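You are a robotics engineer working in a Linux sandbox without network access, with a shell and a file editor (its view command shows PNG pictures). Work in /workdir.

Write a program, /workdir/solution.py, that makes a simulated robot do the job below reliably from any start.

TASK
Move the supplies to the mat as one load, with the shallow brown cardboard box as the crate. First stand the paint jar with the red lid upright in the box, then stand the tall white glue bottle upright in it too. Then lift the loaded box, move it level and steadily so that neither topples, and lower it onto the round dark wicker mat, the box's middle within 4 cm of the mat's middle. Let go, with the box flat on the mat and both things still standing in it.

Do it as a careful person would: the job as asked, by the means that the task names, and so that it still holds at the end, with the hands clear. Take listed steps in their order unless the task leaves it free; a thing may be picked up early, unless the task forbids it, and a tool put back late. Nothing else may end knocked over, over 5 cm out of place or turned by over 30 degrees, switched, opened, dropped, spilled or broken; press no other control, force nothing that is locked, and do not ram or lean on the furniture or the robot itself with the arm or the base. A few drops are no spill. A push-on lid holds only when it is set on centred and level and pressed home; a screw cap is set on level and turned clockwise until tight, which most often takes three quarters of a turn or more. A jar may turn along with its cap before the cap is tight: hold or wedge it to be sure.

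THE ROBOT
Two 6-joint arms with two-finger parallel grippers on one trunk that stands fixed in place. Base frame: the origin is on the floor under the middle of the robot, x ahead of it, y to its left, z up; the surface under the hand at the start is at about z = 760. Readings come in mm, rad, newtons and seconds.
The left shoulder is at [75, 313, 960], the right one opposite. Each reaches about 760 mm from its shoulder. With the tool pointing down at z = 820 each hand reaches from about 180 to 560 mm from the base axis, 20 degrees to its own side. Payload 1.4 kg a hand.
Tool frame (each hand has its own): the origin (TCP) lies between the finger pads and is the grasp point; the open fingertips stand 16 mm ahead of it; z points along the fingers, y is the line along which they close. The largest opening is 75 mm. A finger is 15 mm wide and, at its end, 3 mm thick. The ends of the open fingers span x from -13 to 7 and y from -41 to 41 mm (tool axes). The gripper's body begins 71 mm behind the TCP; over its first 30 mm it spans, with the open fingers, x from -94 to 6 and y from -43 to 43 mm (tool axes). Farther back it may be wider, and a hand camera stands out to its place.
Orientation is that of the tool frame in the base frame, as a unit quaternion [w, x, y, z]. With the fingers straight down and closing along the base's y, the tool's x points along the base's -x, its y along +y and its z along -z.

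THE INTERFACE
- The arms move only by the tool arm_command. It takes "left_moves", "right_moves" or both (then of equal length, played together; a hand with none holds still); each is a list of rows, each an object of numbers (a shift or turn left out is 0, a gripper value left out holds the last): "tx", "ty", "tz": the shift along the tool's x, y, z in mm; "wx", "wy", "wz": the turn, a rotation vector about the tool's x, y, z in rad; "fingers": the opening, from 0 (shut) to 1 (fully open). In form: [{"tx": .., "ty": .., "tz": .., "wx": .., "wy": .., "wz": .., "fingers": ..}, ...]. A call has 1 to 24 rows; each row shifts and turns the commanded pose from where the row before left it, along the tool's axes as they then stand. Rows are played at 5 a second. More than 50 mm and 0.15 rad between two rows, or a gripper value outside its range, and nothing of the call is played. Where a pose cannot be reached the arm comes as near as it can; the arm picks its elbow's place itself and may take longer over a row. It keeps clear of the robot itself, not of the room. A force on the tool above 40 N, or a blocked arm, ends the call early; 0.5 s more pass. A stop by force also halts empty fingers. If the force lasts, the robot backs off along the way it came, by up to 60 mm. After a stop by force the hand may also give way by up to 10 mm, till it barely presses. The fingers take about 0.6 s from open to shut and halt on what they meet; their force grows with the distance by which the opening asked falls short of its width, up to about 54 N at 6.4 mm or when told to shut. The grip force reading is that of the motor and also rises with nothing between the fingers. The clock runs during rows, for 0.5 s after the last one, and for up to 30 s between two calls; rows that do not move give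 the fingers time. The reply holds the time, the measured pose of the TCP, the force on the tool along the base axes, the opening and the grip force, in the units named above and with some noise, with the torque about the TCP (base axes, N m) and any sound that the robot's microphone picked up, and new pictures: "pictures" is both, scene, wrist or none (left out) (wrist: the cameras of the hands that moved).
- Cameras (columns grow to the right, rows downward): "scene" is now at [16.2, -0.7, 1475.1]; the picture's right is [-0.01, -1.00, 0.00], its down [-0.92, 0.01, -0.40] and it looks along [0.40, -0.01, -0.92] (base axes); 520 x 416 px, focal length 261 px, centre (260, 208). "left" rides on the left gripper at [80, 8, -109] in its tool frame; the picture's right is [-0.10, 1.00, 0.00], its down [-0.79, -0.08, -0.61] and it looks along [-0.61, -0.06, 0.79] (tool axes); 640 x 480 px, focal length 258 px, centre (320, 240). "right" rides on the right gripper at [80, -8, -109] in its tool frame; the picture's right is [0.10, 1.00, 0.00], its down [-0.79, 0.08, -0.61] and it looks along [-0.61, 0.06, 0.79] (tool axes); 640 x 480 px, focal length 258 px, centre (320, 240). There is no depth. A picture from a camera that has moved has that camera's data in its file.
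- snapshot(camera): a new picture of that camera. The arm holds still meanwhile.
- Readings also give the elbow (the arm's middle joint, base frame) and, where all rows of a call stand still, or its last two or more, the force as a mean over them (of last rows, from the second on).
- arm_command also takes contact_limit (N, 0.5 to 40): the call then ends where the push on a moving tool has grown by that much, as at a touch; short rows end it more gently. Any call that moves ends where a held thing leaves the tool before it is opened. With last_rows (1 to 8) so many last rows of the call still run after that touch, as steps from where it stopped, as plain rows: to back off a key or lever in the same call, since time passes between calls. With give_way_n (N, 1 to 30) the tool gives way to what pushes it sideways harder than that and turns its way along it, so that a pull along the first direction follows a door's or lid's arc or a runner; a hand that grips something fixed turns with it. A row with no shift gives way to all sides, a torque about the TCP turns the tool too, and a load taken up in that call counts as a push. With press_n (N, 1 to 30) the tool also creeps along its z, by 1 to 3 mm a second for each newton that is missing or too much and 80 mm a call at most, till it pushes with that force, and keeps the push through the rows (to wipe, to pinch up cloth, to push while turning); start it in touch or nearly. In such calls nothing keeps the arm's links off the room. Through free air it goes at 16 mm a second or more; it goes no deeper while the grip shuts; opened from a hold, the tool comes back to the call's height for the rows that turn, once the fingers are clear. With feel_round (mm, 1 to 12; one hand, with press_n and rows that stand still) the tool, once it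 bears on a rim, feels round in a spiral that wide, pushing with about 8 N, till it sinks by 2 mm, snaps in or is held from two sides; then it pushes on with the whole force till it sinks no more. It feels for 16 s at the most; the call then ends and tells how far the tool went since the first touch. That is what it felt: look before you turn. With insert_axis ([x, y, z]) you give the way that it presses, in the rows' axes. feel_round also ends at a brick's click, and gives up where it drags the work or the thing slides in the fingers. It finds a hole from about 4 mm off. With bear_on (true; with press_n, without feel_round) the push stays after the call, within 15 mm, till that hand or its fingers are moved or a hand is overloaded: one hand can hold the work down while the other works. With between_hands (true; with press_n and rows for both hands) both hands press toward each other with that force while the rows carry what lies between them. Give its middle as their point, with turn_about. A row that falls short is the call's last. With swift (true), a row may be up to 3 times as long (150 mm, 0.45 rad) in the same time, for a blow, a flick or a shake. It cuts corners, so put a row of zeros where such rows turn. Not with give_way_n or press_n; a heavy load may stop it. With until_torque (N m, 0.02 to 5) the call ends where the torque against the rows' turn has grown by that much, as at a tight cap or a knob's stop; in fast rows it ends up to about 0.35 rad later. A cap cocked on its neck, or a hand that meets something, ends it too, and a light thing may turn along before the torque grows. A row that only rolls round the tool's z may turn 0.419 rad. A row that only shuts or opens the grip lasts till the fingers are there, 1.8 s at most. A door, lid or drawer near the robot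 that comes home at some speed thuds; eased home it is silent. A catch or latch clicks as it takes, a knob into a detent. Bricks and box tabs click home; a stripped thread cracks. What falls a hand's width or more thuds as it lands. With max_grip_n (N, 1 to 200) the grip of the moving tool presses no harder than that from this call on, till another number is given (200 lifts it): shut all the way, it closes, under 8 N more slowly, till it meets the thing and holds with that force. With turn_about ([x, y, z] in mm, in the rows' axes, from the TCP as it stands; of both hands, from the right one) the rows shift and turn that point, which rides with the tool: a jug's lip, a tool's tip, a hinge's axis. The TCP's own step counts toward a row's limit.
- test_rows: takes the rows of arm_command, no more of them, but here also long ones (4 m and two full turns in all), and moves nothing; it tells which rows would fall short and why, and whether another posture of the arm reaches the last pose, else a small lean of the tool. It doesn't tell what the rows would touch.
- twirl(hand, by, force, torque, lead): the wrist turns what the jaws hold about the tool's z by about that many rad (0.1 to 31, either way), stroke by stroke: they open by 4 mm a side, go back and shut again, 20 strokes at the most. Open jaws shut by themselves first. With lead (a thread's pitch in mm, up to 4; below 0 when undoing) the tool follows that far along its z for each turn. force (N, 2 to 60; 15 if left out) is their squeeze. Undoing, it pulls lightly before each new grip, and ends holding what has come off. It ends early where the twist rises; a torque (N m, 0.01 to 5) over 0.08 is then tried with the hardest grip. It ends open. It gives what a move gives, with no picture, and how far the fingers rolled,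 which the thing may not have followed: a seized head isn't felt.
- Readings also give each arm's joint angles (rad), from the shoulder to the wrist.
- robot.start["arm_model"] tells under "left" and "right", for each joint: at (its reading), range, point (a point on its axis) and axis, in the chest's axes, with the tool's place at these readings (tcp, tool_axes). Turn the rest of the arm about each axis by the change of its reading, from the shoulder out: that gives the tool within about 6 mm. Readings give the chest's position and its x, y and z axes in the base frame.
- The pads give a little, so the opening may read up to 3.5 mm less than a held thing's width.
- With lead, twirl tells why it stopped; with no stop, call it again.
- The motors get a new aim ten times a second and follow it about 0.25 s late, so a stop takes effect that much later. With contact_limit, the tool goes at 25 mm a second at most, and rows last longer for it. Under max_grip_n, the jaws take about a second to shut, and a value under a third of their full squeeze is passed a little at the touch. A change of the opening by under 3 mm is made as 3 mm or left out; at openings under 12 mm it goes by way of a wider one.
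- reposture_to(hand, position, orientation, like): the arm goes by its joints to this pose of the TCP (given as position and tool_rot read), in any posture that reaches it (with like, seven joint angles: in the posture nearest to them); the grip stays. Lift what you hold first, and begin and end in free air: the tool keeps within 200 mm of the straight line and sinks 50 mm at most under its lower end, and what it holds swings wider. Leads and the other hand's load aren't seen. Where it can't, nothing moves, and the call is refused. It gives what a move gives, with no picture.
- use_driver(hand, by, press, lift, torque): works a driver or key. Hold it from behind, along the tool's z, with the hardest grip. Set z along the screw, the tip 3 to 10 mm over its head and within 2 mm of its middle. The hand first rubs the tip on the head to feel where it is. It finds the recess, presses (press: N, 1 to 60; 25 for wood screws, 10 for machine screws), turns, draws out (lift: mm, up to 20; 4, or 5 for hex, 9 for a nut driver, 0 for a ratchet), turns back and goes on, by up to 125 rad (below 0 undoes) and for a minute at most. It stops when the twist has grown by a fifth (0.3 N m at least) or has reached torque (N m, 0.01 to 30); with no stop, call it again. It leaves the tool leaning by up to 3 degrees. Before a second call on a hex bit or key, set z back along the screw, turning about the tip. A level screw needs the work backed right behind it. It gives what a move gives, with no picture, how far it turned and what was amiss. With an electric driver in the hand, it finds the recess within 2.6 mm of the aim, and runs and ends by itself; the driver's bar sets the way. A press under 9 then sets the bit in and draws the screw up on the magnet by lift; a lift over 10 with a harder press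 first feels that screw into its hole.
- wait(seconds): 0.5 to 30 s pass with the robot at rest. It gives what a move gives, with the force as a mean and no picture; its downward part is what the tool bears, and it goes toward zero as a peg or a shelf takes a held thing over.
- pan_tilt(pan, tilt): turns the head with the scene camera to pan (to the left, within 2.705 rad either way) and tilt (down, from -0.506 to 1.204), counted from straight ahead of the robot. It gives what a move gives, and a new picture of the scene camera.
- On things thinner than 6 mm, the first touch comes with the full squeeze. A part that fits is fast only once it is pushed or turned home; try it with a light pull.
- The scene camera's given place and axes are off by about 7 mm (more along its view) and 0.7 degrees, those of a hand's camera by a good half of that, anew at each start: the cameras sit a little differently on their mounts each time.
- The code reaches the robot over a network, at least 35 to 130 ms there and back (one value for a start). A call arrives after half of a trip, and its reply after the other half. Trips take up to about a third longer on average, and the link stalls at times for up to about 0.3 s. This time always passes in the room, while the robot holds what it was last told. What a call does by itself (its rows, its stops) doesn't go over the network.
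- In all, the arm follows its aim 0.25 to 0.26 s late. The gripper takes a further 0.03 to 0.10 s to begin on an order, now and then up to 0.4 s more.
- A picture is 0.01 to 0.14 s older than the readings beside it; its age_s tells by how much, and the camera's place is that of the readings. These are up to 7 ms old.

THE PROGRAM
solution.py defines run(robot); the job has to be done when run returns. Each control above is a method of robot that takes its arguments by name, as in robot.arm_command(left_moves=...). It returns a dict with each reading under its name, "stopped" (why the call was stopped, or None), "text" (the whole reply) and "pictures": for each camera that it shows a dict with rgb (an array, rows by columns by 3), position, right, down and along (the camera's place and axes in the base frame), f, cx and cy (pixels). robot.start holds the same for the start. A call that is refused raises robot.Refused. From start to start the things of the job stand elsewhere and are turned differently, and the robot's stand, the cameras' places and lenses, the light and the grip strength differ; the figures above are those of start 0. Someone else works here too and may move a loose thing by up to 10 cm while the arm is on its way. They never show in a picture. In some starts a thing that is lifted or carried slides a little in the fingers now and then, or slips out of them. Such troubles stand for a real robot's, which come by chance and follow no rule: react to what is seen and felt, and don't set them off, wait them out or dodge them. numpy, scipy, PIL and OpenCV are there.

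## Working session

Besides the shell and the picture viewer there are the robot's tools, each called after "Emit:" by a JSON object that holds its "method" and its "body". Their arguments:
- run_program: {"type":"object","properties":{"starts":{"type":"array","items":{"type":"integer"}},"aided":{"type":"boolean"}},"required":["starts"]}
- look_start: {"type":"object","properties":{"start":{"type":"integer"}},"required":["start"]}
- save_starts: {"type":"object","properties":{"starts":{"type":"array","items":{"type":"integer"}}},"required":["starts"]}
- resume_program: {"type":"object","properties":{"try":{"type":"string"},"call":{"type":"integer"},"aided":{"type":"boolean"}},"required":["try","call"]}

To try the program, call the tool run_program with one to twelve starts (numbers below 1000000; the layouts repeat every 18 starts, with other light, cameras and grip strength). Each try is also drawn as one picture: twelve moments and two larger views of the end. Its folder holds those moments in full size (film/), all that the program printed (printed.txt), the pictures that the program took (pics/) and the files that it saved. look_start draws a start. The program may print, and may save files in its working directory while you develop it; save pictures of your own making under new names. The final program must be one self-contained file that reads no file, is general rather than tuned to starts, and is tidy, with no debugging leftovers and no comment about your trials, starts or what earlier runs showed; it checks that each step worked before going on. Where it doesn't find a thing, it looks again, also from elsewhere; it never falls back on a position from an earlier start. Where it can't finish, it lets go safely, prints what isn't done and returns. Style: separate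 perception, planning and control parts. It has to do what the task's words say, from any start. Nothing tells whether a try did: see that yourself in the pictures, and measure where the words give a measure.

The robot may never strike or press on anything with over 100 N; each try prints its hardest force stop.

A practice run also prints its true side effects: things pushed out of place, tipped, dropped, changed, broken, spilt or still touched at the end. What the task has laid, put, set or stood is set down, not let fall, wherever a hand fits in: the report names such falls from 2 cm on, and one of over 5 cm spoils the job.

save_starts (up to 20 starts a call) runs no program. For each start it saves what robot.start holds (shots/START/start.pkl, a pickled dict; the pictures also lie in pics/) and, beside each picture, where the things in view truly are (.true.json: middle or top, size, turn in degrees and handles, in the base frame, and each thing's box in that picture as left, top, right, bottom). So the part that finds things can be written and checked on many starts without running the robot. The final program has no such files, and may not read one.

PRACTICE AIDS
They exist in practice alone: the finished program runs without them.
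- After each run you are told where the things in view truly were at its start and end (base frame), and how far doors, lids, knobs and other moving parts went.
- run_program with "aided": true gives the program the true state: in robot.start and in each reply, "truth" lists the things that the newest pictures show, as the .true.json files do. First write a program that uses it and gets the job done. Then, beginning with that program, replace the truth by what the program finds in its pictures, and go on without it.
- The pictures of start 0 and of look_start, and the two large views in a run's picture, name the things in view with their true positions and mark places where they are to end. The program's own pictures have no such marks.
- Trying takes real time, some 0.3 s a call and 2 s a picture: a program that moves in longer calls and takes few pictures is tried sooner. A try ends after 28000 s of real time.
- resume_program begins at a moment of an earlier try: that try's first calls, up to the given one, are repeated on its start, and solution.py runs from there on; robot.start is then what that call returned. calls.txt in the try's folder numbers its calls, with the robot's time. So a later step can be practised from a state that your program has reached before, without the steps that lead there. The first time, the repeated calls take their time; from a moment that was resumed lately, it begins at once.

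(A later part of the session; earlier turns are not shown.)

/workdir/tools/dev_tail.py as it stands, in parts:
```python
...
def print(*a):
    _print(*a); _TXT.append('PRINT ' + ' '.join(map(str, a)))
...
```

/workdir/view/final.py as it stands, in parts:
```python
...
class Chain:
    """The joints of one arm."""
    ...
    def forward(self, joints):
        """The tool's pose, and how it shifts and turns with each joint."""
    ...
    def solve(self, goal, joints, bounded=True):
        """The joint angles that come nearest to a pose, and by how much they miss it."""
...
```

Emit:
{"method": "run_program", "body": {"starts": [300,301,302,303,304,305,306,307,308,309,310,311], "aided": false}}

```text
start 300: the program ran to its end; ended at 260 s after 144 calls; force stops 0; side effects: none; picture: runs/016_start300/film.png
truly, at the start (base frame, mm): barn red paint jar middle [412.0, 358.0, 794.0], turned -51.0 degrees; gift box top [490.0, 110.0, 764.0], turned 0.0 degrees; glue bottle middle [463.0, 456.0, 847.0], turned -144.0 degrees; gift box middle [490.0, 110.0, 790.0], turned 0.0 degrees; wicker mat middle [540.0, -200.0, 764.0], turned -90.0 degrees; blank plaque middle [685.0, 230.0, 766.0], turned -86.0 degrees
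truly, at the end (base frame, mm): barn red paint jar middle [470.0, -207.0, 806.0], turned -125.0 degrees; gift box top [529.0, -199.0, 772.0], turned -1.0 degrees; glue bottle middle [570.0, -188.0, 859.0], turned 166.0 degrees; gift box middle [529.0, -199.0, 798.0], turned -1.0 degrees; wicker mat middle [540.0, -200.0, 764.0], turned -90.0 degrees
truly, parts that move: loaded glue stick slides from 0 (shut) to 126 (open) mm: 0 at the start, 0 to 0 on the way, 0 at the end; glue gun trigger turns from 0 (shut) to 17 (open) degrees: -0 at the start, -0 to -0 on the way, -0 at the end
Setback: the jar has slid down to the fingertips
Done: the box is on the mat, and the jar and the bottle stand in it.

start 301: the program ran to its end; ended at 200 s after 112 calls; force stops 0; side effects: none; picture: runs/016_start301/film.png
truly, at the start (base frame, mm): barn red paint jar middle [490.0, 163.0, 794.0], turned 89.0 degrees; gift box top [490.0, 10.0, 764.0], turned 0.0 degrees; glue bottle middle [542.0, 294.0, 847.0], turned 94.0 degrees; gift box middle [490.0, 10.0, 790.0], turned 0.0 degrees; wicker mat middle [540.0, -300.0, 764.0], turned -90.0 degrees; rough plaque middle [680.0, 330.0, 766.0], turned -95.0 degrees; blank plaque middle [685.0, 130.0, 766.0], turned -86.0 degrees
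truly, at the end (base frame, mm): barn red paint jar middle [468.0, -305.0, 806.0], turned 65.0 degrees; gift box top [533.0, -298.0, 772.0], turned 0.0 degrees; glue bottle middle [569.0, -284.0, 859.0], turned 62.0 degrees; gift box middle [533.0, -298.0, 798.0], turned 0.0 degrees; wicker mat middle [540.0, -300.0, 764.0], turned -90.0 degrees
truly, parts that move: loaded glue stick slides from 0 (shut) to 126 (open) mm: 0 at the start, 0 to 0 on the way, 0 at the end; glue gun trigger turns from 0 (shut) to 17 (open) degrees: -0 at the start, -0 to -0 on the way, -0 at the end
Done: the box is on the mat, and the jar and the bottle stand in it.

start 302: the program ran to its end; ended at 204 s after 106 calls; force stops 0; side effects: none; picture: runs/016_start302/film.png
truly, at the start (base frame, mm): barn red paint jar middle [418.0, 223.0, 794.0], turned 30.0 degrees; gift box top [440.0, 60.0, 764.0], turned 0.0 degrees; glue bottle middle [482.0, 415.0, 847.0], turned 116.0 degrees; gift box middle [440.0, 60.0, 790.0], turned 0.0 degrees; wicker mat middle [490.0, -250.0, 764.0], turned -90.0 degrees; blank plaque middle [635.0, 180.0, 766.0], turned -86.0 degrees; rough plaque middle [630.0, 380.0, 766.0], turned -95.0 degrees
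truly, at the end (base frame, mm): barn red paint jar middle [417.0, -258.0, 806.0], turned 4.0 degrees; gift box top [479.0, -250.0, 772.0], turned 0.0 degrees; glue bottle middle [514.0, -235.0, 859.0], turned 69.0 degrees; gift box middle [479.0, -250.0, 798.0], turned 0.0 degrees; wicker mat middle [490.0, -250.0, 764.0], turned -90.0 degrees
truly, parts that move: loaded glue stick slides from 0 (shut) to 126 (open) mm: 0 at the start, 0 to 0 on the way, 0 at the end; glue gun trigger turns from 0 (shut) to 17 (open) degrees: -0 at the start, -0 to -0 on the way, -0 at the end
Done: the box is on the mat, and the jar and the bottle stand in it.

start 303: the program ran to its end; ended at 187 s after 98 calls; force stops 0; side effects: none; picture: runs/016_start303/film.png
truly, at the start (base frame, mm): barn red paint jar middle [299.0, 176.0, 794.0], turned 99.0 degrees; gift box top [390.0, 10.0, 764.0], turned 0.0 degrees; glue bottle middle [415.0, 244.0, 847.0], turned -57.0 degrees; gift box middle [390.0, 10.0, 790.0], turned 0.0 degrees; wicker mat middle [440.0, -300.0, 764.0], turned -90.0 degrees; blank plaque middle [585.0, 130.0, 766.0], turned -86.0 degrees; wood offcut middle [595.0, -7.0, 764.0], turned -50.0 degrees; rough plaque middle [580.0, 330.0, 766.0], turned -95.0 degrees
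truly, at the end (base frame, mm): barn red paint jar middle [370.0, -301.0, 806.0], turned 76.0 degrees; gift box top [434.0, -299.0, 772.0], turned -1.0 degrees; glue bottle middle [472.0, -288.0, 859.0], turned -87.0 degrees; gift box middle [434.0, -299.0, 798.0], turned -1.0 degrees; wicker mat middle [440.0, -300.0, 764.0], turned -90.0 degrees
truly, parts that move: loaded glue stick slides from 0 (shut) to 126 (open) mm: 0 at the start, 0 to 0 on the way, 0 at the end; glue gun trigger turns from 0 (shut) to 17 (open) degrees: -0 at the start, -0 to -0 on the way, -0 at the end
Done: the box is on the mat, and the jar and the bottle stand in it.

start 304: the program ran to its end; ended at 196 s after 104 calls; force stops 0; side effects: none; picture: runs/016_start304/film.png
truly, at the start (base frame, mm): barn red paint jar middle [474.0, 282.0, 794.0], turned -81.0 degrees; gift box top [440.0, 110.0, 764.0], turned 0.0 degrees; glue bottle middle [424.0, 379.0, 847.0], turned 66.0 degrees; gift box middle [440.0, 110.0, 790.0], turned 0.0 degrees; wicker mat middle [490.0, -200.0, 764.0], turned -90.0 degrees; blank plaque middle [635.0, 230.0, 766.0], turned -86.0 degrees; rough plaque middle [630.0, 430.0, 766.0], turned -95.0 degrees
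truly, at the end (base frame, mm): barn red paint jar middle [410.0, -205.0, 806.0], turned -156.0 degrees; gift box top [475.0, -201.0, 772.0], turned -1.0 degrees; glue bottle middle [510.0, -188.0, 859.0], turned 29.0 degrees; gift box middle [475.0, -201.0, 798.0], turned -1.0 degrees; wicker mat middle [490.0, -200.0, 764.0], turned -90.0 degrees
truly, parts that move: loaded glue stick slides from 0 (shut) to 126 (open) mm: 0 at the start, 0 to 0 on the way, 0 at the end; glue gun trigger turns from 0 (shut) to 17 (open) degrees: -0 at the start, -0 to -0 on the way, -0 at the end
Done: the box is on the mat, and the jar and the bottle stand in it.

start 305: the program ran to its end; ended at 173 s after 101 calls; force stops 0; side effects: none; picture: runs/016_start305/film.png
truly, at the start (base frame, mm): barn red paint jar middle [476.0, 242.0, 794.0], turned -177.0 degrees; gift box top [440.0, 60.0, 764.0], turned 0.0 degrees; glue bottle middle [392.0, 380.0, 847.0], turned -41.0 degrees; gift box middle [440.0, 60.0, 790.0], turned 0.0 degrees; wicker mat middle [490.0, -250.0, 764.0], turned -90.0 degrees; blank plaque middle [635.0, 180.0, 766.0], turned -86.0 degrees; rough plaque middle [630.0, 380.0, 766.0], turned -95.0 degrees
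truly, at the end (base frame, mm): barn red paint jar middle [381.0, 52.0, 798.0], turned 152.0 degrees; glue bottle middle [480.0, 72.0, 851.0], turned -109.0 degrees; gift box middle [440.0, 60.0, 790.0], turned 0.0 degrees; wicker mat middle [490.0, -250.0, 764.0], turned -90.0 degrees; blank plaque middle [635.0, 180.0, 766.0], turned -86.0 degrees; month bar middle [719.0, -218.0, 765.0], turned 87.0 degrees
Setback: stopped in row 6 (left hand): the held thing left the tool
Setback: the right hand fell short
Setback: the right hand fell short
Setback: the right hand fell short
Setback: the right hand fell short
Setback: the right hand fell short
Setback: the right hand fell short
Setback: the right hand fell short
Setback: the right hand fell short
Setback: the right hand fell short
Setback: the right hand fell short
Setback: the right hand fell short
Setback: the right hand fell short
Setback: the right hand fell short
Setback: the right hand fell short
Not done: the box is not on the middle of the mat
Not done: the hands could not be taken clear.

start 306: the program ran to its end; ended at 198 s after 111 calls; force stops 0; side effects: none; picture: runs/016_start306/film.png
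truly, at the start (base frame, mm): barn red paint jar middle [479.0, 198.0, 794.0], turned 74.0 degrees; gift box top [401.0, 32.0, 764.0], turned -11.0 degrees; glue bottle middle [472.0, 367.0, 847.0], turned 152.0 degrees; gift box middle [401.0, 32.0, 790.0], turned -11.0 degrees; wicker mat middle [490.0, -300.0, 764.0], turned -90.0 degrees; wood offcut middle [619.0, -58.0, 764.0], turned -105.0 degrees; blank plaque middle [635.0, 130.0, 766.0], turned -86.0 degrees; rough plaque middle [630.0, 330.0, 766.0], turned -95.0 degrees; wood offcut middle [645.0, -7.0, 764.0], turned -50.0 degrees
truly, at the end (base frame, mm): barn red paint jar middle [429.0, -290.0, 806.0], turned 42.0 degrees; gift box top [494.0, -296.0, 772.0], turned -11.0 degrees; glue bottle middle [532.0, -289.0, 859.0], turned 107.0 degrees; gift box middle [494.0, -296.0, 798.0], turned -11.0 degrees; wicker mat middle [490.0, -300.0, 764.0], turned -90.0 degrees
truly, parts that move: loaded glue stick slides from 0 (shut) to 126 (open) mm: 0 at the start, 0 to 0 on the way, 0 at the end; glue gun trigger turns from 0 (shut) to 17 (open) degrees: -0 at the start, -0 to -0 on the way, -0 at the end
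Done: the box is on the mat, and the jar and the bottle stand in it.

start 307: the program ran to its end; ended at 319 s after 171 calls; force stops 0; side effects: none; picture: runs/016_start307/film.png
truly, at the start (base frame, mm): barn red paint jar middle [502.0, 238.0, 794.0], turned 70.0 degrees; gift box top [490.0, 60.0, 764.0], turned 0.0 degrees; glue bottle middle [375.0, 310.0, 847.0], turned -82.0 degrees; gift box middle [490.0, 60.0, 790.0], turned 0.0 degrees; wicker mat middle [540.0, -250.0, 764.0], turned -90.0 degrees
truly, at the end (base frame, mm): barn red paint jar middle [464.0, -257.0, 806.0], turned 78.0 degrees; gift box top [526.0, -251.0, 772.0], turned -1.0 degrees; glue bottle middle [562.0, -240.0, 859.0], turned -110.0 degrees; gift box middle [526.0, -251.0, 798.0], turned -1.0 degrees; wicker mat middle [540.0, -250.0, 764.0], turned -90.0 degrees
truly, parts that move: loaded glue stick slides from 0 (shut) to 126 (open) mm: 0 at the start, 0 to 0 on the way, 0 at the end; glue gun trigger turns from 0 (shut) to 17 (open) degrees: -0 at the start, -0 to -0 on the way, -0 at the end
Setback: stopped in row 5 (left hand): the held thing left the tool
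Setback: stopped in row 7 (left hand): the held thing left the tool
Setback: the right hand fell short
Done: the box is on the mat, and the jar and the bottle stand in it.

start 308: the program ran to its end; ended at 208 s after 111 calls; force stops 0; side effects: none; picture: runs/016_start308/film.png
truly, at the start (base frame, mm): barn red paint jar middle [381.0, 218.0, 794.0], turned -1.0 degrees; gift box top [440.0, 60.0, 764.0], turned 0.0 degrees; glue bottle middle [396.0, 374.0, 847.0], turned -125.0 degrees; gift box middle [440.0, 60.0, 790.0], turned 0.0 degrees; wicker mat middle [490.0, -250.0, 764.0], turned -90.0 degrees; blank plaque middle [635.0, 180.0, 766.0], turned -86.0 degrees; rough plaque middle [630.0, 380.0, 766.0], turned -95.0 degrees
truly, at the end (base frame, mm): barn red paint jar middle [428.0, -257.0, 806.0], turned 49.0 degrees; gift box top [489.0, -250.0, 772.0], turned -1.0 degrees; glue bottle middle [531.0, -238.0, 859.0], turned -168.0 degrees; gift box middle [489.0, -250.0, 798.0], turned -1.0 degrees; wicker mat middle [490.0, -250.0, 764.0], turned -90.0 degrees
truly, parts that move: loaded glue stick slides from 0 (shut) to 126 (open) mm: 0 at the start, 0 to 0 on the way, 0 at the end; glue gun trigger turns from 0 (shut) to 17 (open) degrees: -0 at the start, -0 to -0 on the way, -0 at the end
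Done: the box is on the mat, and the jar and the bottle stand in it.

start 309: the program ran to its end; ended at 183 s after 97 calls; force stops 0; side effects: none; picture: runs/016_start309/film.png
truly, at the start (base frame, mm): barn red paint jar middle [339.0, 217.0, 794.0], turned 11.0 degrees; gift box top [390.0, 60.0, 764.0], turned 0.0 degrees; glue bottle middle [411.0, 412.0, 847.0], turned -71.0 degrees; gift box middle [390.0, 60.0, 790.0], turned 0.0 degrees; wicker mat middle [440.0, -250.0, 764.0], turned -90.0 degrees; blank plaque middle [585.0, 180.0, 766.0], turned -86.0 degrees; rough plaque middle [580.0, 380.0, 766.0], turned -95.0 degrees
truly, at the end (base frame, mm): barn red paint jar middle [370.0, -256.0, 806.0], turned -17.0 degrees; gift box top [431.0, -250.0, 772.0], turned -1.0 degrees; glue bottle middle [470.0, -237.0, 859.0], turned -116.0 degrees; gift box middle [431.0, -250.0, 798.0], turned -1.0 degrees; wicker mat middle [440.0, -250.0, 764.0], turned -90.0 degrees
truly, parts that move: loaded glue stick slides from 0 (shut) to 126 (open) mm: 0 at the start, 0 to 0 on the way, 0 at the end; glue gun trigger turns from 0 (shut) to 17 (open) degrees: -0 at the start, -0 to -0 on the way, -0 at the end
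Done: the box is on the mat, and the jar and the bottle stand in it.

start 310: the program ran to its end; ended at 232 s after 127 calls; force stops 0; side effects: none; picture: runs/016_start310/film.png
truly, at the start (base frame, mm): barn red paint jar middle [316.0, 252.0, 794.0], turned 10.0 degrees; gift box top [440.0, 10.0, 764.0], turned 0.0 degrees; glue bottle middle [452.0, 352.0, 847.0], turned 114.0 degrees; gift box middle [440.0, 10.0, 790.0], turned 0.0 degrees; wicker mat middle [490.0, -300.0, 764.0], turned -90.0 degrees; rough plaque middle [630.0, 330.0, 766.0], turned -95.0 degrees; blank plaque middle [635.0, 130.0, 766.0], turned -86.0 degrees; wood offcut middle [645.0, -7.0, 764.0], turned -50.0 degrees
truly, at the end (base frame, mm): barn red paint jar middle [422.0, -307.0, 806.0], turned -34.0 degrees; gift box top [481.0, -299.0, 772.0], turned -1.0 degrees; glue bottle middle [517.0, -287.0, 859.0], turned 71.0 degrees; gift box middle [481.0, -299.0, 798.0], turned -1.0 degrees; wicker mat middle [490.0, -300.0, 764.0], turned -90.0 degrees
truly, parts that move: loaded glue stick slides from 0 (shut) to 126 (open) mm: 0 at the start, 0 to 0 on the way, 0 at the end; glue gun trigger turns from 0 (shut) to 17 (open) degrees: -0 at the start, -0 to -0 on the way, -0 at the end
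Setback: stopped in row 7 (left hand): the held thing left the tool
Done: the box is on the mat, and the jar and the bottle stand in it.

start 311: the program ran to its end; ended at 190 s after 104 calls; force stops 0; side effects: none; picture: runs/016_start311/film.png
truly, at the start (base frame, mm): barn red paint jar middle [399.0, 185.0, 794.0], turned 125.0 degrees; gift box top [490.0, 10.0, 764.0], turned 0.0 degrees; glue bottle middle [452.0, 303.0, 847.0], turned -68.0 degrees; gift box middle [490.0, 10.0, 790.0], turned 0.0 degrees; wicker mat middle [540.0, -300.0, 764.0], turned -90.0 degrees
truly, at the end (base frame, mm): barn red paint jar middle [468.0, -303.0, 806.0], turned 104.0 degrees; gift box top [530.0, -300.0, 772.0], turned -1.0 degrees; glue bottle middle [566.0, -281.0, 859.0], turned -98.0 degrees; gift box middle [530.0, -300.0, 798.0], turned -1.0 degrees; wicker mat middle [540.0, -300.0, 764.0], turned -90.0 degrees
truly, parts that move: loaded glue stick slides from 0 (shut) to 126 (open) mm: 0 at the start, 0 to 0 on the way, 0 at the end; glue gun trigger turns from 0 (shut) to 17 (open) degrees: -0 at the start, -0 to -0 on the way, -0 at the end
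Done: the box is on the mat, and the jar and the bottle stand in it.
```

```bash
cd /workdir && cut -c1-200 runs/016_start305/trace.txt | awk '/ r grip/{f=1} f' | head -40; echo; cut -c1-200 runs/016_start307/trace.txt | grep -B8 -A10 "fell short"; python - <<'EOF'
import pickle,numpy as np
np.set_printoptions(precision=3,suppress=True,linewidth=200)
for s in (305,307):
    L=pickle.load(open(f'/workdir/runs/016_start{s}/log.pkl','rb'))
    n=0
    for i,e in enumerate(L):
        r=e[2]
        if 'out of reach' in r.get('text',''):
            n+=1
            if n<3:
                print(s,i,e[0],len(e[1].get('right_moves',[])), np.array(L[i-1][2]['right_joint angles']), np.array(r['right_joint angles']))
                print(r['text'][:900])
    print(np.array(L[0][2]['arm_model']['right']['range']).T)
EOF
```

```text
 83 152.0 r grip (75.0,) w 75.0/0 
 85 158.7 r overlook  to [ 369.   74. 1015.] err [26.1 20.5 10. ] [10.  -7.9  0.1] w 75.0/0 b0 
 86       see mat 81/86; box 102/105; jar 34/34; bottle 31/31
            bias [ 21.3 -17.7 -10.1] [-5.8  0.9  2.7]
 87 161.0 r grip (38.0,) w 38.0/0 
 88 162.5 r reach_for to [ 456.  -23. 1015.] err [-12.1  15.6 -10.7] [-0.9  0.4  1. ] w 38.0/0 b0 
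PRINT Setback: the right hand fell short
 89 163.5 r rise      to [ 443.   -7. 1015.] err [ -6.5  -6.2 -17.9] [-1.4  1.8 -0.2] w 38.0/0 b0 
PRINT Setback: the right hand fell short
 90 164.3 r rise      to [ 437.  -14. 1015.] err [ -4.   -2.8 -17.8] [-0.5  0.5  0. ] w 38.0/0 b0 
PRINT Setback: the right hand fell short
 91 165.1 r rise      to [ 433.  -16. 1015.] err [ -3.6  -2.6 -17.9] [-0.5  0.6 -0.1] w 38.0/0 b0 
PRINT Setback: the right hand fell short
 92 165.9 r rise      to [ 429.  -19. 1015.] err [ -2.2  -1.  -18.3] [-0.2  0.2  0.1] w 38.0/0 b0 
PRINT Setback: the right hand fell short
 93 166.7 r rise      to [ 427.  -20. 1015.] err [ -4.5  -3.9 -18.9] [-0.6  0.7 -0. ] w 38.0/0 b0 
PRINT Setback: the right hand fell short
 94 167.5 r rise      to [ 423.  -24. 1015.] err [ -4.   -3.6 -19.4] [-0.6  0.7 -0.1] w 38.0/0 b0 
PRINT Setback: the right hand fell short
 95 168.4 r rise      to [ 419.  -27. 1015.] err [ -1.3  -1.7 -19.3] [-0.1  0.1 -0. ] w 38.0/0 b0 
PRINT Setback: the right hand fell short
 96 169.2 r rise      to [ 417.  -29. 1015.] err [ -3.8  -1.6 -20.1] [-0.4  0.6  0.1] w 38.0/0 b0 
PRINT Setback: the right hand fell short
 97 169.9 r rise      to [ 414.  -31. 1015.] err [ -2.6  -2.8 -19.7] [-0.3  0.2 -0.2] w 38.0/0 b0 
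PRINT Setback: the right hand fell short
 98 170.8 r rise      to [ 411.  -34. 1015.] err [ -3.9  -3.  -20.6] [-0.5  0.7  0.3] w 38.0/0 b0 
PRINT Setback: the right hand fell short
 99 171.6 r rise      to [ 407.  -37. 1015.] err [ -2.9  -4.2 -21. ] [-0.6  0.4 -0.2] w 38.0/0 b0 
PRINT Setback: the right hand fell short
100 172.4 r rise      to [ 404.  -41. 1015.] err [ -3.   -2.7 -20.6] [-0.2  0.3 -0.1] w 38.0/0 b0 
PRINT Setback: the right hand fell short
101 173.3 r rise      to [ 401.  -43. 1015.] err [ -5.1  -2.5 -22. ] [-0.6  0.7  0.1] w 38.0/0 b0 
PRINT Setback: the right hand fell short
PRINT Not done: the box is not on the middle of the mat
PRINT Not done: the hands could not be taken clear.

112 202.2 l touch_down to [521.  64. 909.] err [-0.6 -0.6  5.6] [-0.3 -0.5 -0.2] w 28.8/39 b0 
114 204.9 l grip (75.0,) w 75.0/0 
115 207.0 l open_up   to [520.  63. 975.] err [0.  0.2 0.5] [-0.  -0.1 -0. ] w 75.0/0 b0 
116 208.4 l rise      to [ 520.   63. 1015.] err [ 0.4 -0.5 -1.4] [-0.  -0.1  0. ] w 75.0/0 b0 
118 214.8 l park      to [ 200.  600. 1015.] err [-0.2  0.2  0.7] [-0.3  0.2 -0.4] w 75.0/0 b0 
119       see mat 73/79; box 62/62; jar 13/15; bottle 8/9
120 218.1 r grip (75.0,) w 75.0/0 
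121 223.6 r overlook  to [ 386.   66. 1015.] err [ 55.4 -48.2  -9. ] [ 2.9 -3.2 -4.5] w 75.0/0 b0 
PRINT Setback: the right hand fell short
123 230.2 r park      to [ 200. -580. 1015.] err [-0.4  2.  -3.2] [-0.3 -0.2  0.5] w 75.0/0 b0 
124       see mat 73/79; box 62/62; jar 13/15; bottle 8/9
125 233.5 r grip (75.0,) w 75.0/0 
127 240.0 r overlook  to [ 389.   38. 1015.] err [-0.6  0.7 -0.1] [ 0.2 -1.   0.2] w 75.0/0 b0 
128       see mat 102/102; box 135/136; jar 49/49; bottle 26/26
            bias [-13.   -8.4   0.5] [0.5 1.3 0.5]
129 242.4 r grip (38.0,) w 38.1/0 
130 244.3 r reach_for to [ 476.  -28. 1015.] err [-2.4  1.1 -1.4] [ 3.1 -5.7  0.6] w 38.1/0 b0 
131       see mat 104/105; box 90/102; jar 9/9; bottle 38/38
            bias [-13.2  -7.    0.1] [0.5 1.3 0.9]
305 88 arm_command 6 [0.887 0.845 0.    0.459 1.372 1.834 0.855] [0.71  0.752 0.    0.641 1.426 1.751 0.731]
time_s: 162.5
left_position: [190.4, 602.8, 1019.0]
left_tool_rot: [0.23, -0.468, 0.843, 0.128]
left_force: [2.3, 2.6, 2.3]
left_ft_torque: [0.01, 0.0, 0.04]
left_width: 75.0
left_gripper_force: 0.0
left_joint angles: [-1.189, -0.093, 0.0, 1.801, 0.908, 1.484, -0.15]
left_elbow: [58.1, 295.9, 1223.0]
right_position: [422.2, 10.3, 1014.4]
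right_tool_rot: [0.178, 0.024, 0.983, 0.039]
right_force: [4.8, 4.8, -0.4]
right_ft_torque: [0.43, -0.55, -0.02]
right_width: 38.0
right_gripper_force: 0.1
right_joint angles: [0.71, 0.752, 0.0, 0.641, 1.426, 1.751, 0.731]
right_elbow: [212.1, -169.2, 1152.8]
right hand out of reach, approached as far as the arm can: row 4 (row 4: joint 4 at its end (1 is at the shoulder); short by 12.0 mm and 0.035 rad)
right joints allow a turn about the tool's z of: [1.222, 0.0]
chest position: [0.0, 0.0, 960.0]
chest axes: [[1.0, 0.0, 0.0], [0.0, 1.0, 0.0], [0.0, 0.0
305 89 arm_command 4 [0.71  0.752 0.    0.641 1.426 1.751 0.731] [0.707 0.74  0.    0.688 1.433 1.745 0.73 ]
time_s: 163.5
left_position: [190.4, 602.8, 1019.0]
left_tool_rot: [0.23, -0.468, 0.843, 0.128]
left_force: [1.3, 2.1, 1.8]
left_ft_torque: [0.03, -0.01, 0.02]
left_width: 75.0
left_gripper_force: 0.1
left_joint angles: [-1.189, -0.093, 0.0, 1.801, 0.908, 1.484, -0.15]
left_elbow: [58.1, 295.9, 1223.0]
right_position: [415.7, 4.1, 1007.2]
right_tool_rot: [0.162, 0.023, 0.986, 0.027]
right_force: [-5.6, -4.3, -6.2]
right_ft_torque: [0.46, -0.55, -0.03]
right_width: 38.0
right_gripper_force: 0.1
right_joint angles: [0.707, 0.74, 0.0, 0.688, 1.433, 1.745, 0.73]
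right_elbow: [209.7, -170.9, 1155.0]
right hand out of reach, approached as far as the arm can: row 1 (row 1: joint 4 at its end (1 is at the shoulder); short by 6.0 mm and 0.035 rad)
right joints allow a turn about the tool's z of: [1.222, 0.0]
chest position: [0.0, 0.0, 960.0]
chest axes: [[1.0, 0.0, 0.0], [0.0, 1.0, 0.0], [0.0, 0.
[[-2.583 -1.536  0.     0.035 -1.536  0.035 -2.059]
 [ 3.019  2.059  0.     3.054  1.536  3.107  2.059]]
307 121 arm_command 24 [-1.117 -0.154  0.     1.868  0.908  1.534 -0.056] [0.717 0.922 0.    0.367 1.529 1.82  0.763]
time_s: 223.6
left_position: [211.9, 598.5, 1022.1]
left_tool_rot: [0.238, -0.471, 0.844, 0.094]
left_force: [0.9, 1.4, -0.3]
left_ft_torque: [0.01, 0.01, -0.01]
left_width: 75.0
left_gripper_force: 0.0
left_joint angles: [-1.152, -0.047, 0.0, 1.74, 0.948, 1.44, -0.101]
left_elbow: [63.2, 307.1, 1224.0]
right_position: [441.3, 17.7, 1006.0]
right_tool_rot: [0.201, 0.043, 0.978, 0.018]
right_force: [-4.5, -5.0, -2.7]
right_ft_torque: [0.03, -0.02, 0.04]
right_width: 75.0
right_gripper_force: 0.1
right_joint angles: [0.717, 0.922, 0.0, 0.367, 1.529, 1.82, 0.763]
right_elbow: [233.0, -149.0, 1120.0]
right hand out of reach, approached as far as the arm can: row 23 (row 23: joint 4 at its end (1 is at the shoulder); short by 12.0 mm and 0.017 rad)
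right joints allow a turn about the tool's z of: [1.222, 0.0]
chest position: [-0.0, -0.2, 960.1]
chest axes: [[1.0, 0.0, 0.0], [0.0, 1.0, 0.0], [
[[-2.583 -1.536  0.     0.035 -1.536  0.035 -2.059]
 [ 3.019  2.059  0.     3.054  1.536  3.107  2.059]]
```

View /workdir/runs/016_start305/film.png

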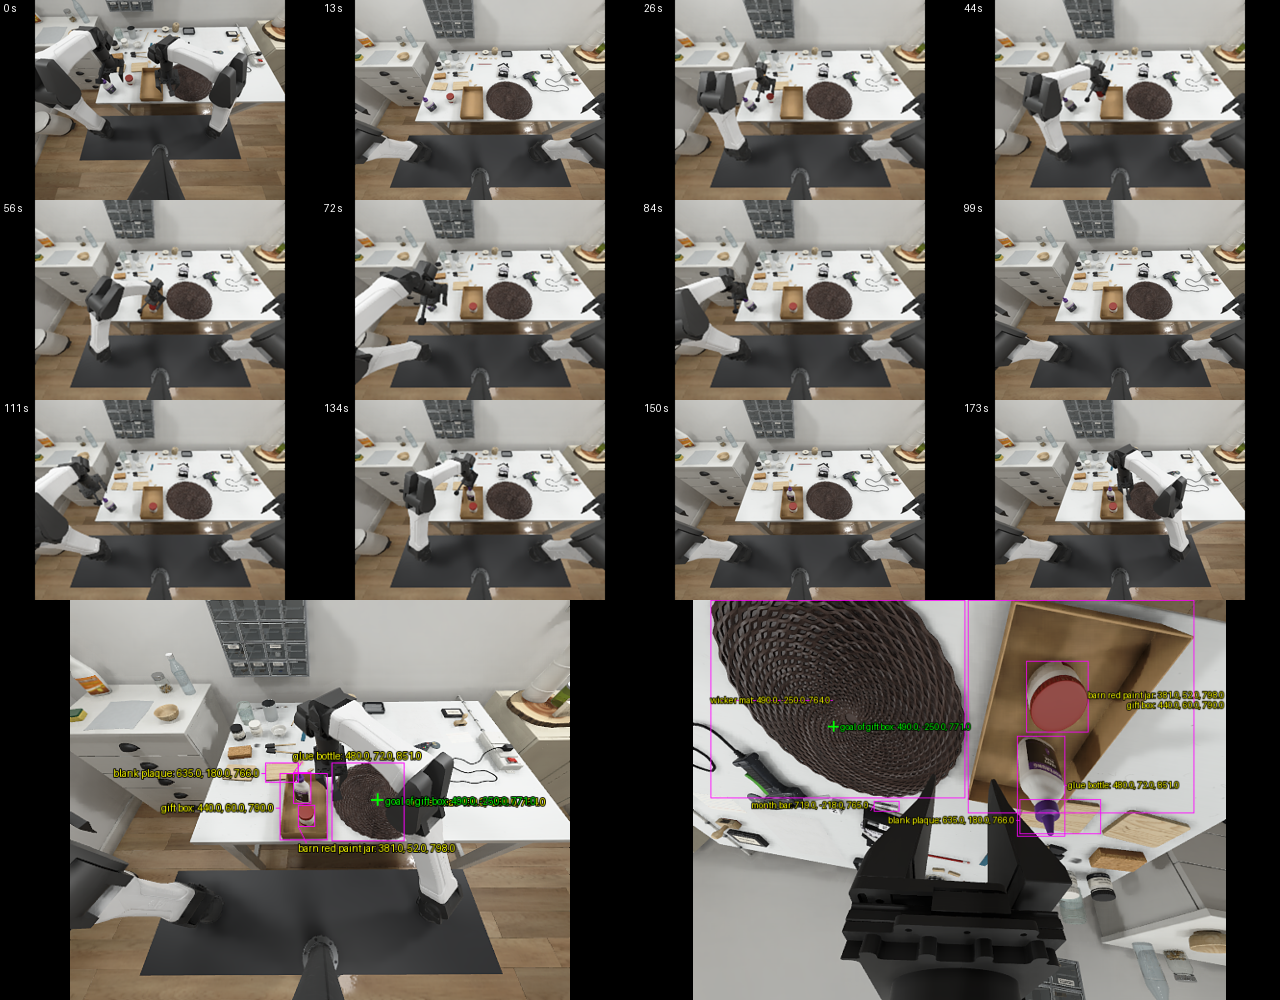

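```bash
cd /workdir && cat > tools/t_trim.py <<'EOF'
import sys,pickle,glob
exec(open('view/final.py').read())
np.set_printoptions(precision=3,suppress=True,linewidth=200)
L=pickle.load(open('runs/016_start305/log.pkl','rb'))
ch=Chain(L[0][2],'right')
for e in np.arange(-.4,1,.1):
    j=ch.home.copy(); j[2]=e
    pose,sl=ch.forward(j)
    print('%.1f'%e, 'det %.0f'%(np.linalg.det(sl)/1e5), end=' | ')
print()
for i in range(83,94):
    e=L[i]; st=L[i+1][3]['right']
    j=np.array(e[2]['right_joint angles'])[Chain.JOINTS]
    aim,miss=ch.solve(e[3]['right']['command'],j,bounded=False)
    print(i,j,'aim',aim,'%.1f'%miss,'trim',st['trim'][0])
T={'left':[], 'right':[]}
for f in sorted(glob.glob('runs/01[56]_start*/log.pkl')):
    L=pickle.load(open(f,'rb'))
    row=[]
    for sd in T:
        t=np.array([e[3][sd]['trim'] for e in L if e[3]])
        el=min(e[2][sd+'_joint angles'][3] for e in L if sd+'_joint angles' in e[2])
        row.append('%s %s %s el %.2f'%(sd[0],np.abs(t[:,0]).max(0).round(2),np.abs(t[:,1]).max(0).round(2),el))
    print(f[5:17],*row)
EOF
python tools/t_trim.py
```

```text
-0.4 det 47 | -0.3 det 49 | -0.2 det 48 | -0.1 det 43 | -0.0 det 35 | 0.1 det 23 | 0.2 det 7 | 0.3 det -11 | 0.4 det -32 | 0.5 det -55 | 0.6 det -79 | 0.7 det -103 | 0.8 det -127 | 0.9 det -149 | 
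83 [-1.11  -0.152  1.855  0.906  1.539 -0.056] aim [-1.12  -0.159  1.857  0.903  1.529 -0.064] 0.0 trim [-0.011 -0.003  0.002 -0.    -0.006 -0.004]
84 [0.857 0.819 0.534 1.4   1.833 0.84 ] aim [0.899 0.82  0.53  1.501 1.849 0.863] 0.0 trim [-0.011 -0.003  0.002 -0.    -0.006 -0.004]
85 [0.887 0.84  0.475 1.381 1.834 0.855] aim [0.899 0.82  0.53  1.501 1.849 0.863] 0.0 trim [ 0.008 -0.013  0.053  0.114  0.009  0.003]
86 [0.887 0.84  0.473 1.381 1.834 0.855] aim [0.899 0.82  0.53  1.501 1.849 0.863] 0.0 trim [ 0.008 -0.013  0.053  0.114  0.009  0.003]
87 [0.887 0.845 0.459 1.372 1.834 0.855] aim [0.899 0.82  0.53  1.501 1.849 0.863] 0.0 trim [ 0.008 -0.013  0.053  0.114  0.009  0.003]
88 [0.71  0.752 0.641 1.426 1.751 0.731] aim [0.669 0.742 0.637 1.58  1.736 0.705] 0.0 trim [ 0.008 -0.013  0.053  0.114  0.009  0.003]
89 [0.707 0.74  0.688 1.433 1.745 0.73 ] aim [0.715 0.774 0.575 1.615 1.753 0.728] 0.0 trim [ 0.008 -0.013  0.053  0.114  0.009  0.003]
90 [0.709 0.728 0.707 1.438 1.745 0.731] aim [0.712 0.733 0.641 1.615 1.748 0.726] 0.0 trim [ 0.008 -0.013  0.053  0.114  0.009  0.003]
91 [0.71  0.716 0.726 1.442 1.747 0.731] aim [0.713 0.716 0.667 1.615 1.749 0.726] 0.0 trim [ 0.008 -0.013  0.053  0.114  0.009  0.003]
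92 [0.71  0.71  0.737 1.445 1.745 0.731] aim [0.714 0.701 0.695 1.615 1.749 0.727] 0.0 trim [ 0.008 -0.013  0.053  0.114  0.009  0.003]
93 [0.71  0.695 0.763 1.449 1.745 0.731] aim [0.715 0.693 0.707 1.615 1.749 0.727] 0.0 trim [ 0.008 -0.013  0.053  0.114  0.009  0.003]
015_start201 l [0.01 0.02 0.03 0.02 0.01 0.  ] [0.   0.01 0.01 0.01 0.01 0.01] el 1.01 r [0.01 0.01 0.01 0.01 0.01 0.01] [0.   0.01 0.01 0.02 0.02 0.01] el 0.86
015_start203 l [0.   0.01 0.01 0.01 0.01 0.01] [0.01 0.01 0.02 0.02 0.01 0.  ] el 0.45 r [0.   0.04 0.1  0.05 0.01 0.  ] [0.   0.01 0.01 0.02 0.01 0.01] el 0.41
015_start207 l [0.   0.02 0.03 0.02 0.01 0.  ] [0.01 0.01 0.01 0.01 0.01 0.01] el 0.94 r [0.01 0.03 0.07 0.04 0.   0.01] [0.01 0.02 0.02 0.03 0.04 0.03] el 0.39
015_start39/ l [0.   0.01 0.01 0.01 0.01 0.  ] [0.   0.01 0.02 0.01 0.01 0.  ] el 1.00 r [0.01 0.01 0.01 0.01 0.01 0.  ] [0.   0.01 0.01 0.   0.01 0.01] el 0.77
015_start40/ l [0.01 0.01 0.02 0.01 0.   0.01] [0.   0.01 0.02 0.01 0.01 0.01] el 0.73 r [0.   0.01 0.02 0.01 0.01 0.  ] [0.   0.02 0.02 0.02 0.01 0.01] el 0.85
015_start41/ l [0.01 0.02 0.05 0.02 0.01 0.01] [0.01 0.02 0.02 0.02 0.   0.  ] el 0.29 r [0.   0.07 0.15 0.07 0.01 0.  ] [0.   0.01 0.01 0.01 0.01 0.  ] el 0.48
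015_start42/ l [0.   0.02 0.03 0.02 0.01 0.01] [0.   0.01 0.01 0.01 0.01 0.01] el 0.66 r [0.   0.01 0.01 0.01 0.   0.  ] [0.   0.01 0.01 0.01 0.   0.01] el 0.95
015_start43/ l [0.01 0.02 0.03 0.02 0.   0.  ] [0.   0.01 0.02 0.02 0.01 0.01] el 0.37 r [0.01 0.01 0.04 0.02 0.   0.01] [0.   0.02 0.02 0.01 0.   0.  ] el 0.38
015_start44/ l [0.   0.01 0.02 0.01 0.01 0.01] [0.   0.02 0.02 0.02 0.01 0.  ] el 0.97 r [0.01 0.04 0.12 0.06 0.02 0.01] [0.   0.02 0.01 0.01 0.   0.  ] el 0.27
015_start45/ l [0.   0.01 0.02 0.01 0.   0.  ] [0.01 0.01 0.01 0.01 0.   0.  ] el 0.90 r [0.   0.03 0.06 0.03 0.   0.01] [0.   0.01 0.01 0.02 0.01 0.01] el 0.39
015_start46/ l [0.   0.02 0.03 0.02 0.   0.  ] [0.01 0.01 0.02 0.01 0.   0.  ] el 0.90 r [0.   0.02 0.01 0.01 0.   0.01] [0.   0.02 0.02 0.01 0.   0.01] el 0.37
015_start47/ l [0.01 0.01 0.01 0.   0.   0.01] [0.   0.01 0.01 0.01 0.01 0.01] el 1.36 r [0.   0.01 0.03 0.01 0.   0.  ] [0.   0.02 0.02 0.02 0.01 0.01] el 0.59
016_start300 l [0.01 0.01 0.02 0.01 0.01 0.  ] [0.   0.01 0.01 0.01 0.   0.  ] el 0.88 r [0.   0.01 0.02 0.01 0.01 0.  ] [0.   0.02 0.01 0.01 0.01 0.01] el 0.34
016_start301 l [0.01 0.03 0.08 0.04 0.   0.  ] [0.   0.01 0.01 0.01 0.   0.  ] el 0.30 r [0.   0.01 0.01 0.01 0.   0.  ] [0.   0.01 0.01 0.02 0.01 0.01] el 0.46
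016_start302 l [0.01 0.02 0.04 0.02 0.   0.01] [0.   0.01 0.01 0.01 0.01 0.01] el 0.53 r [0.   0.02 0.02 0.01 0.   0.  ] [0.   0.01 0.01 0.01 0.01 0.01] el 0.54
016_start303 l [0.   0.01 0.02 0.01 0.   0.  ] [0.   0.02 0.04 0.02 0.   0.  ] el 0.60 r [0.01 0.01 0.01 0.01 0.   0.  ] [0.   0.01 0.01 0.03 0.01 0.01] el 1.03
016_start304 l [0.   0.02 0.02 0.01 0.   0.01] [0.   0.02 0.02 0.01 0.   0.01] el 0.78 r [0.   0.01 0.05 0.02 0.   0.01] [0.   0.02 0.01 0.02 0.01 0.01] el 0.29
016_start305 l [0.01 0.03 0.05 0.03 0.01 0.01] [0.01 0.02 0.03 0.02 0.01 0.01] el 0.91 r [0.01 0.01 0.05 0.11 0.01 0.  ] [0. 0. 0. 0. 0. 0.] el 0.46
016_start306 l [0.01 0.01 0.02 0.01 0.   0.  ] [0.   0.01 0.01 0.01 0.   0.  ] el 0.71 r [0.01 0.01 0.01 0.01 0.01 0.  ] [0.01 0.01 0.01 0.01 0.01 0.01] el 1.00
016_start307 l [0.   0.05 0.09 0.1  0.   0.01] [0.   0.02 0.01 0.02 0.   0.  ] el 0.28 r [0.01 0.04 0.08 0.04 0.01 0.01] [0.   0.02 0.01 0.02 0.01 0.  ] el 0.33
016_start308 l [0.   0.01 0.02 0.01 0.01 0.  ] [0.   0.01 0.01 0.02 0.01 0.01] el 0.99 r [0.   0.01 0.04 0.08 0.   0.  ] [0.   0.01 0.02 0.01 0.01 0.01] el 0.57
016_start309 l [0.   0.01 0.02 0.01 0.01 0.  ] [0.01 0.01 0.02 0.02 0.   0.01] el 0.99 r [0.   0.01 0.01 0.01 0.   0.01] [0.   0.01 0.01 0.02 0.01 0.  ] el 0.75
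016_start310 l [0.   0.01 0.01 0.02 0.   0.01] [0.   0.01 0.01 0.01 0.01 0.01] el 0.34 r [0.01 0.02 0.02 0.02 0.01 0.01] [0.   0.01 0.01 0.01 0.01 0.  ] el 0.84
016_start311 l [0.   0.02 0.04 0.02 0.01 0.  ] [0.   0.01 0.02 0.03 0.01 0.  ] el 0.52 r [0.   0.03 0.06 0.03 0.   0.  ] [0.   0.01 0.01 0.01 0.01 0.  ] el 0.43
```

```bash
cd /workdir && python - <<'EOF'
import sys,pickle,glob,re
exec(open('view/final.py').read())
np.set_printoptions(precision=3,suppress=True,linewidth=200)
L=pickle.load(open('runs/016_start305/log.pkl','rb'))
for i in (84,85):
    print([l for l in L[i][2]['text'].split('\n') if not re.match(r'(left_|right_(pos|tool|wid|grip|elb)|chest|head)',l)])
# all calls: the gap between the aim and the joints, where it is big
for f in sorted(glob.glob('runs/01[56]_start*/log.pkl')):
    L=pickle.load(open(f,'rb'))
    for sd in ('left','right'):
        ch=Chain(L[0][2],sd)
        for i,e in enumerate(L):
            if e[0]=='arm_command' and len(e[1].get(sd+'_moves',[]))>3 and (i+1==len(L) or len(e[1][sd+'_moves'])<24):
                j=np.array(e[2][sd+'_joint angles'])[Chain.JOINTS]
                aim,miss=ch.solve(e[3][sd]['command'],j,bounded=False)
                if np.abs(aim-j).max()>0.07 and e[3][sd]['borne']==0 and e[2][sd+'_position'][2]>980 and not (f[14:17]=='305' and i>89): print(f[5:17],i,sd[0],'j',j,'lag',aim-j,'%.1f'%miss, 'OUT' if 'out of reach' in e[2]['text'] else '')
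EOF
```

```text
['time_s: 157.5', 'right_force: [-7.9, -9.9, -8.3]', 'right_ft_torque: [0.64, -0.51, 0.03]', 'right_joint angles: [0.857, 0.819, 0.0, 0.534, 1.4, 1.833, 0.84]', "right joints allow a turn about the tool's z of: [1.222, 0.0]"]
['time_s: 158.7', 'right_force: [-4.3, -6.8, -6.5]', 'right_ft_torque: [0.82, -0.63, 0.1]', 'right_joint angles: [0.887, 0.84, 0.0, 0.475, 1.381, 1.834, 0.855]', "right joints allow a turn about the tool's z of: [1.047, 0.0]"]
015_start203 67 r j [0.499 0.864 0.471 1.48  1.735 0.531] lag [-0.005  0.034 -0.098  0.053 -0.013 -0.009] 0.0 
015_start41/ 30 l j [ 0.7    0.937  0.295  1.532  1.607 -0.01 ] lag [-0.001 -0.031  0.079 -0.04   0.004 -0.002] 0.0 
015_start41/ 67 r j [0.494 0.902 0.49  1.436 1.731 0.527] lag [-0.002  0.074 -0.15   0.078 -0.004 -0.009] 0.0 
015_start44/ 118 r j [0.997 0.942 0.279 1.525 1.843 0.953] lag [ 0.011 -0.031  0.096 -0.048  0.017  0.003] 0.0 
016_start301 41 l j [ 0.007  0.932  0.305  1.546  1.539 -0.016] lag [-0.004 -0.048  0.1   -0.047 -0.009 -0.003] 0.0 
016_start305 88 r j [0.71  0.752 0.641 1.426 1.751 0.731] lag [-0.041 -0.01  -0.004  0.154 -0.015 -0.026] 0.0 OUT
016_start305 89 r j [0.707 0.74  0.688 1.433 1.745 0.73 ] lag [ 0.008  0.034 -0.113  0.182  0.008 -0.002] 0.0 OUT
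016_start307 38 l j [0.063 0.963 0.288 1.421 1.691 0.379] lag [-0.005 -0.054  0.083  0.033 -0.     0.   ] 0.0 
016_start307 54 l j [0.059 0.867 0.375 1.347 1.691 0.379] lag [ 0.002  0.032 -0.02   0.119 -0.002 -0.002] 0.0 
016_start307 165 r j [-0.07   0.623  0.84   1.306  1.564 -0.031] lag [-0.007  0.045 -0.086  0.047 -0.007 -0.011] 0.0 
016_start308 70 r j [0.649 0.777 0.571 1.435 1.728 0.677] lag [-0.002  0.024 -0.046  0.08  -0.007 -0.004] 0.0 
```

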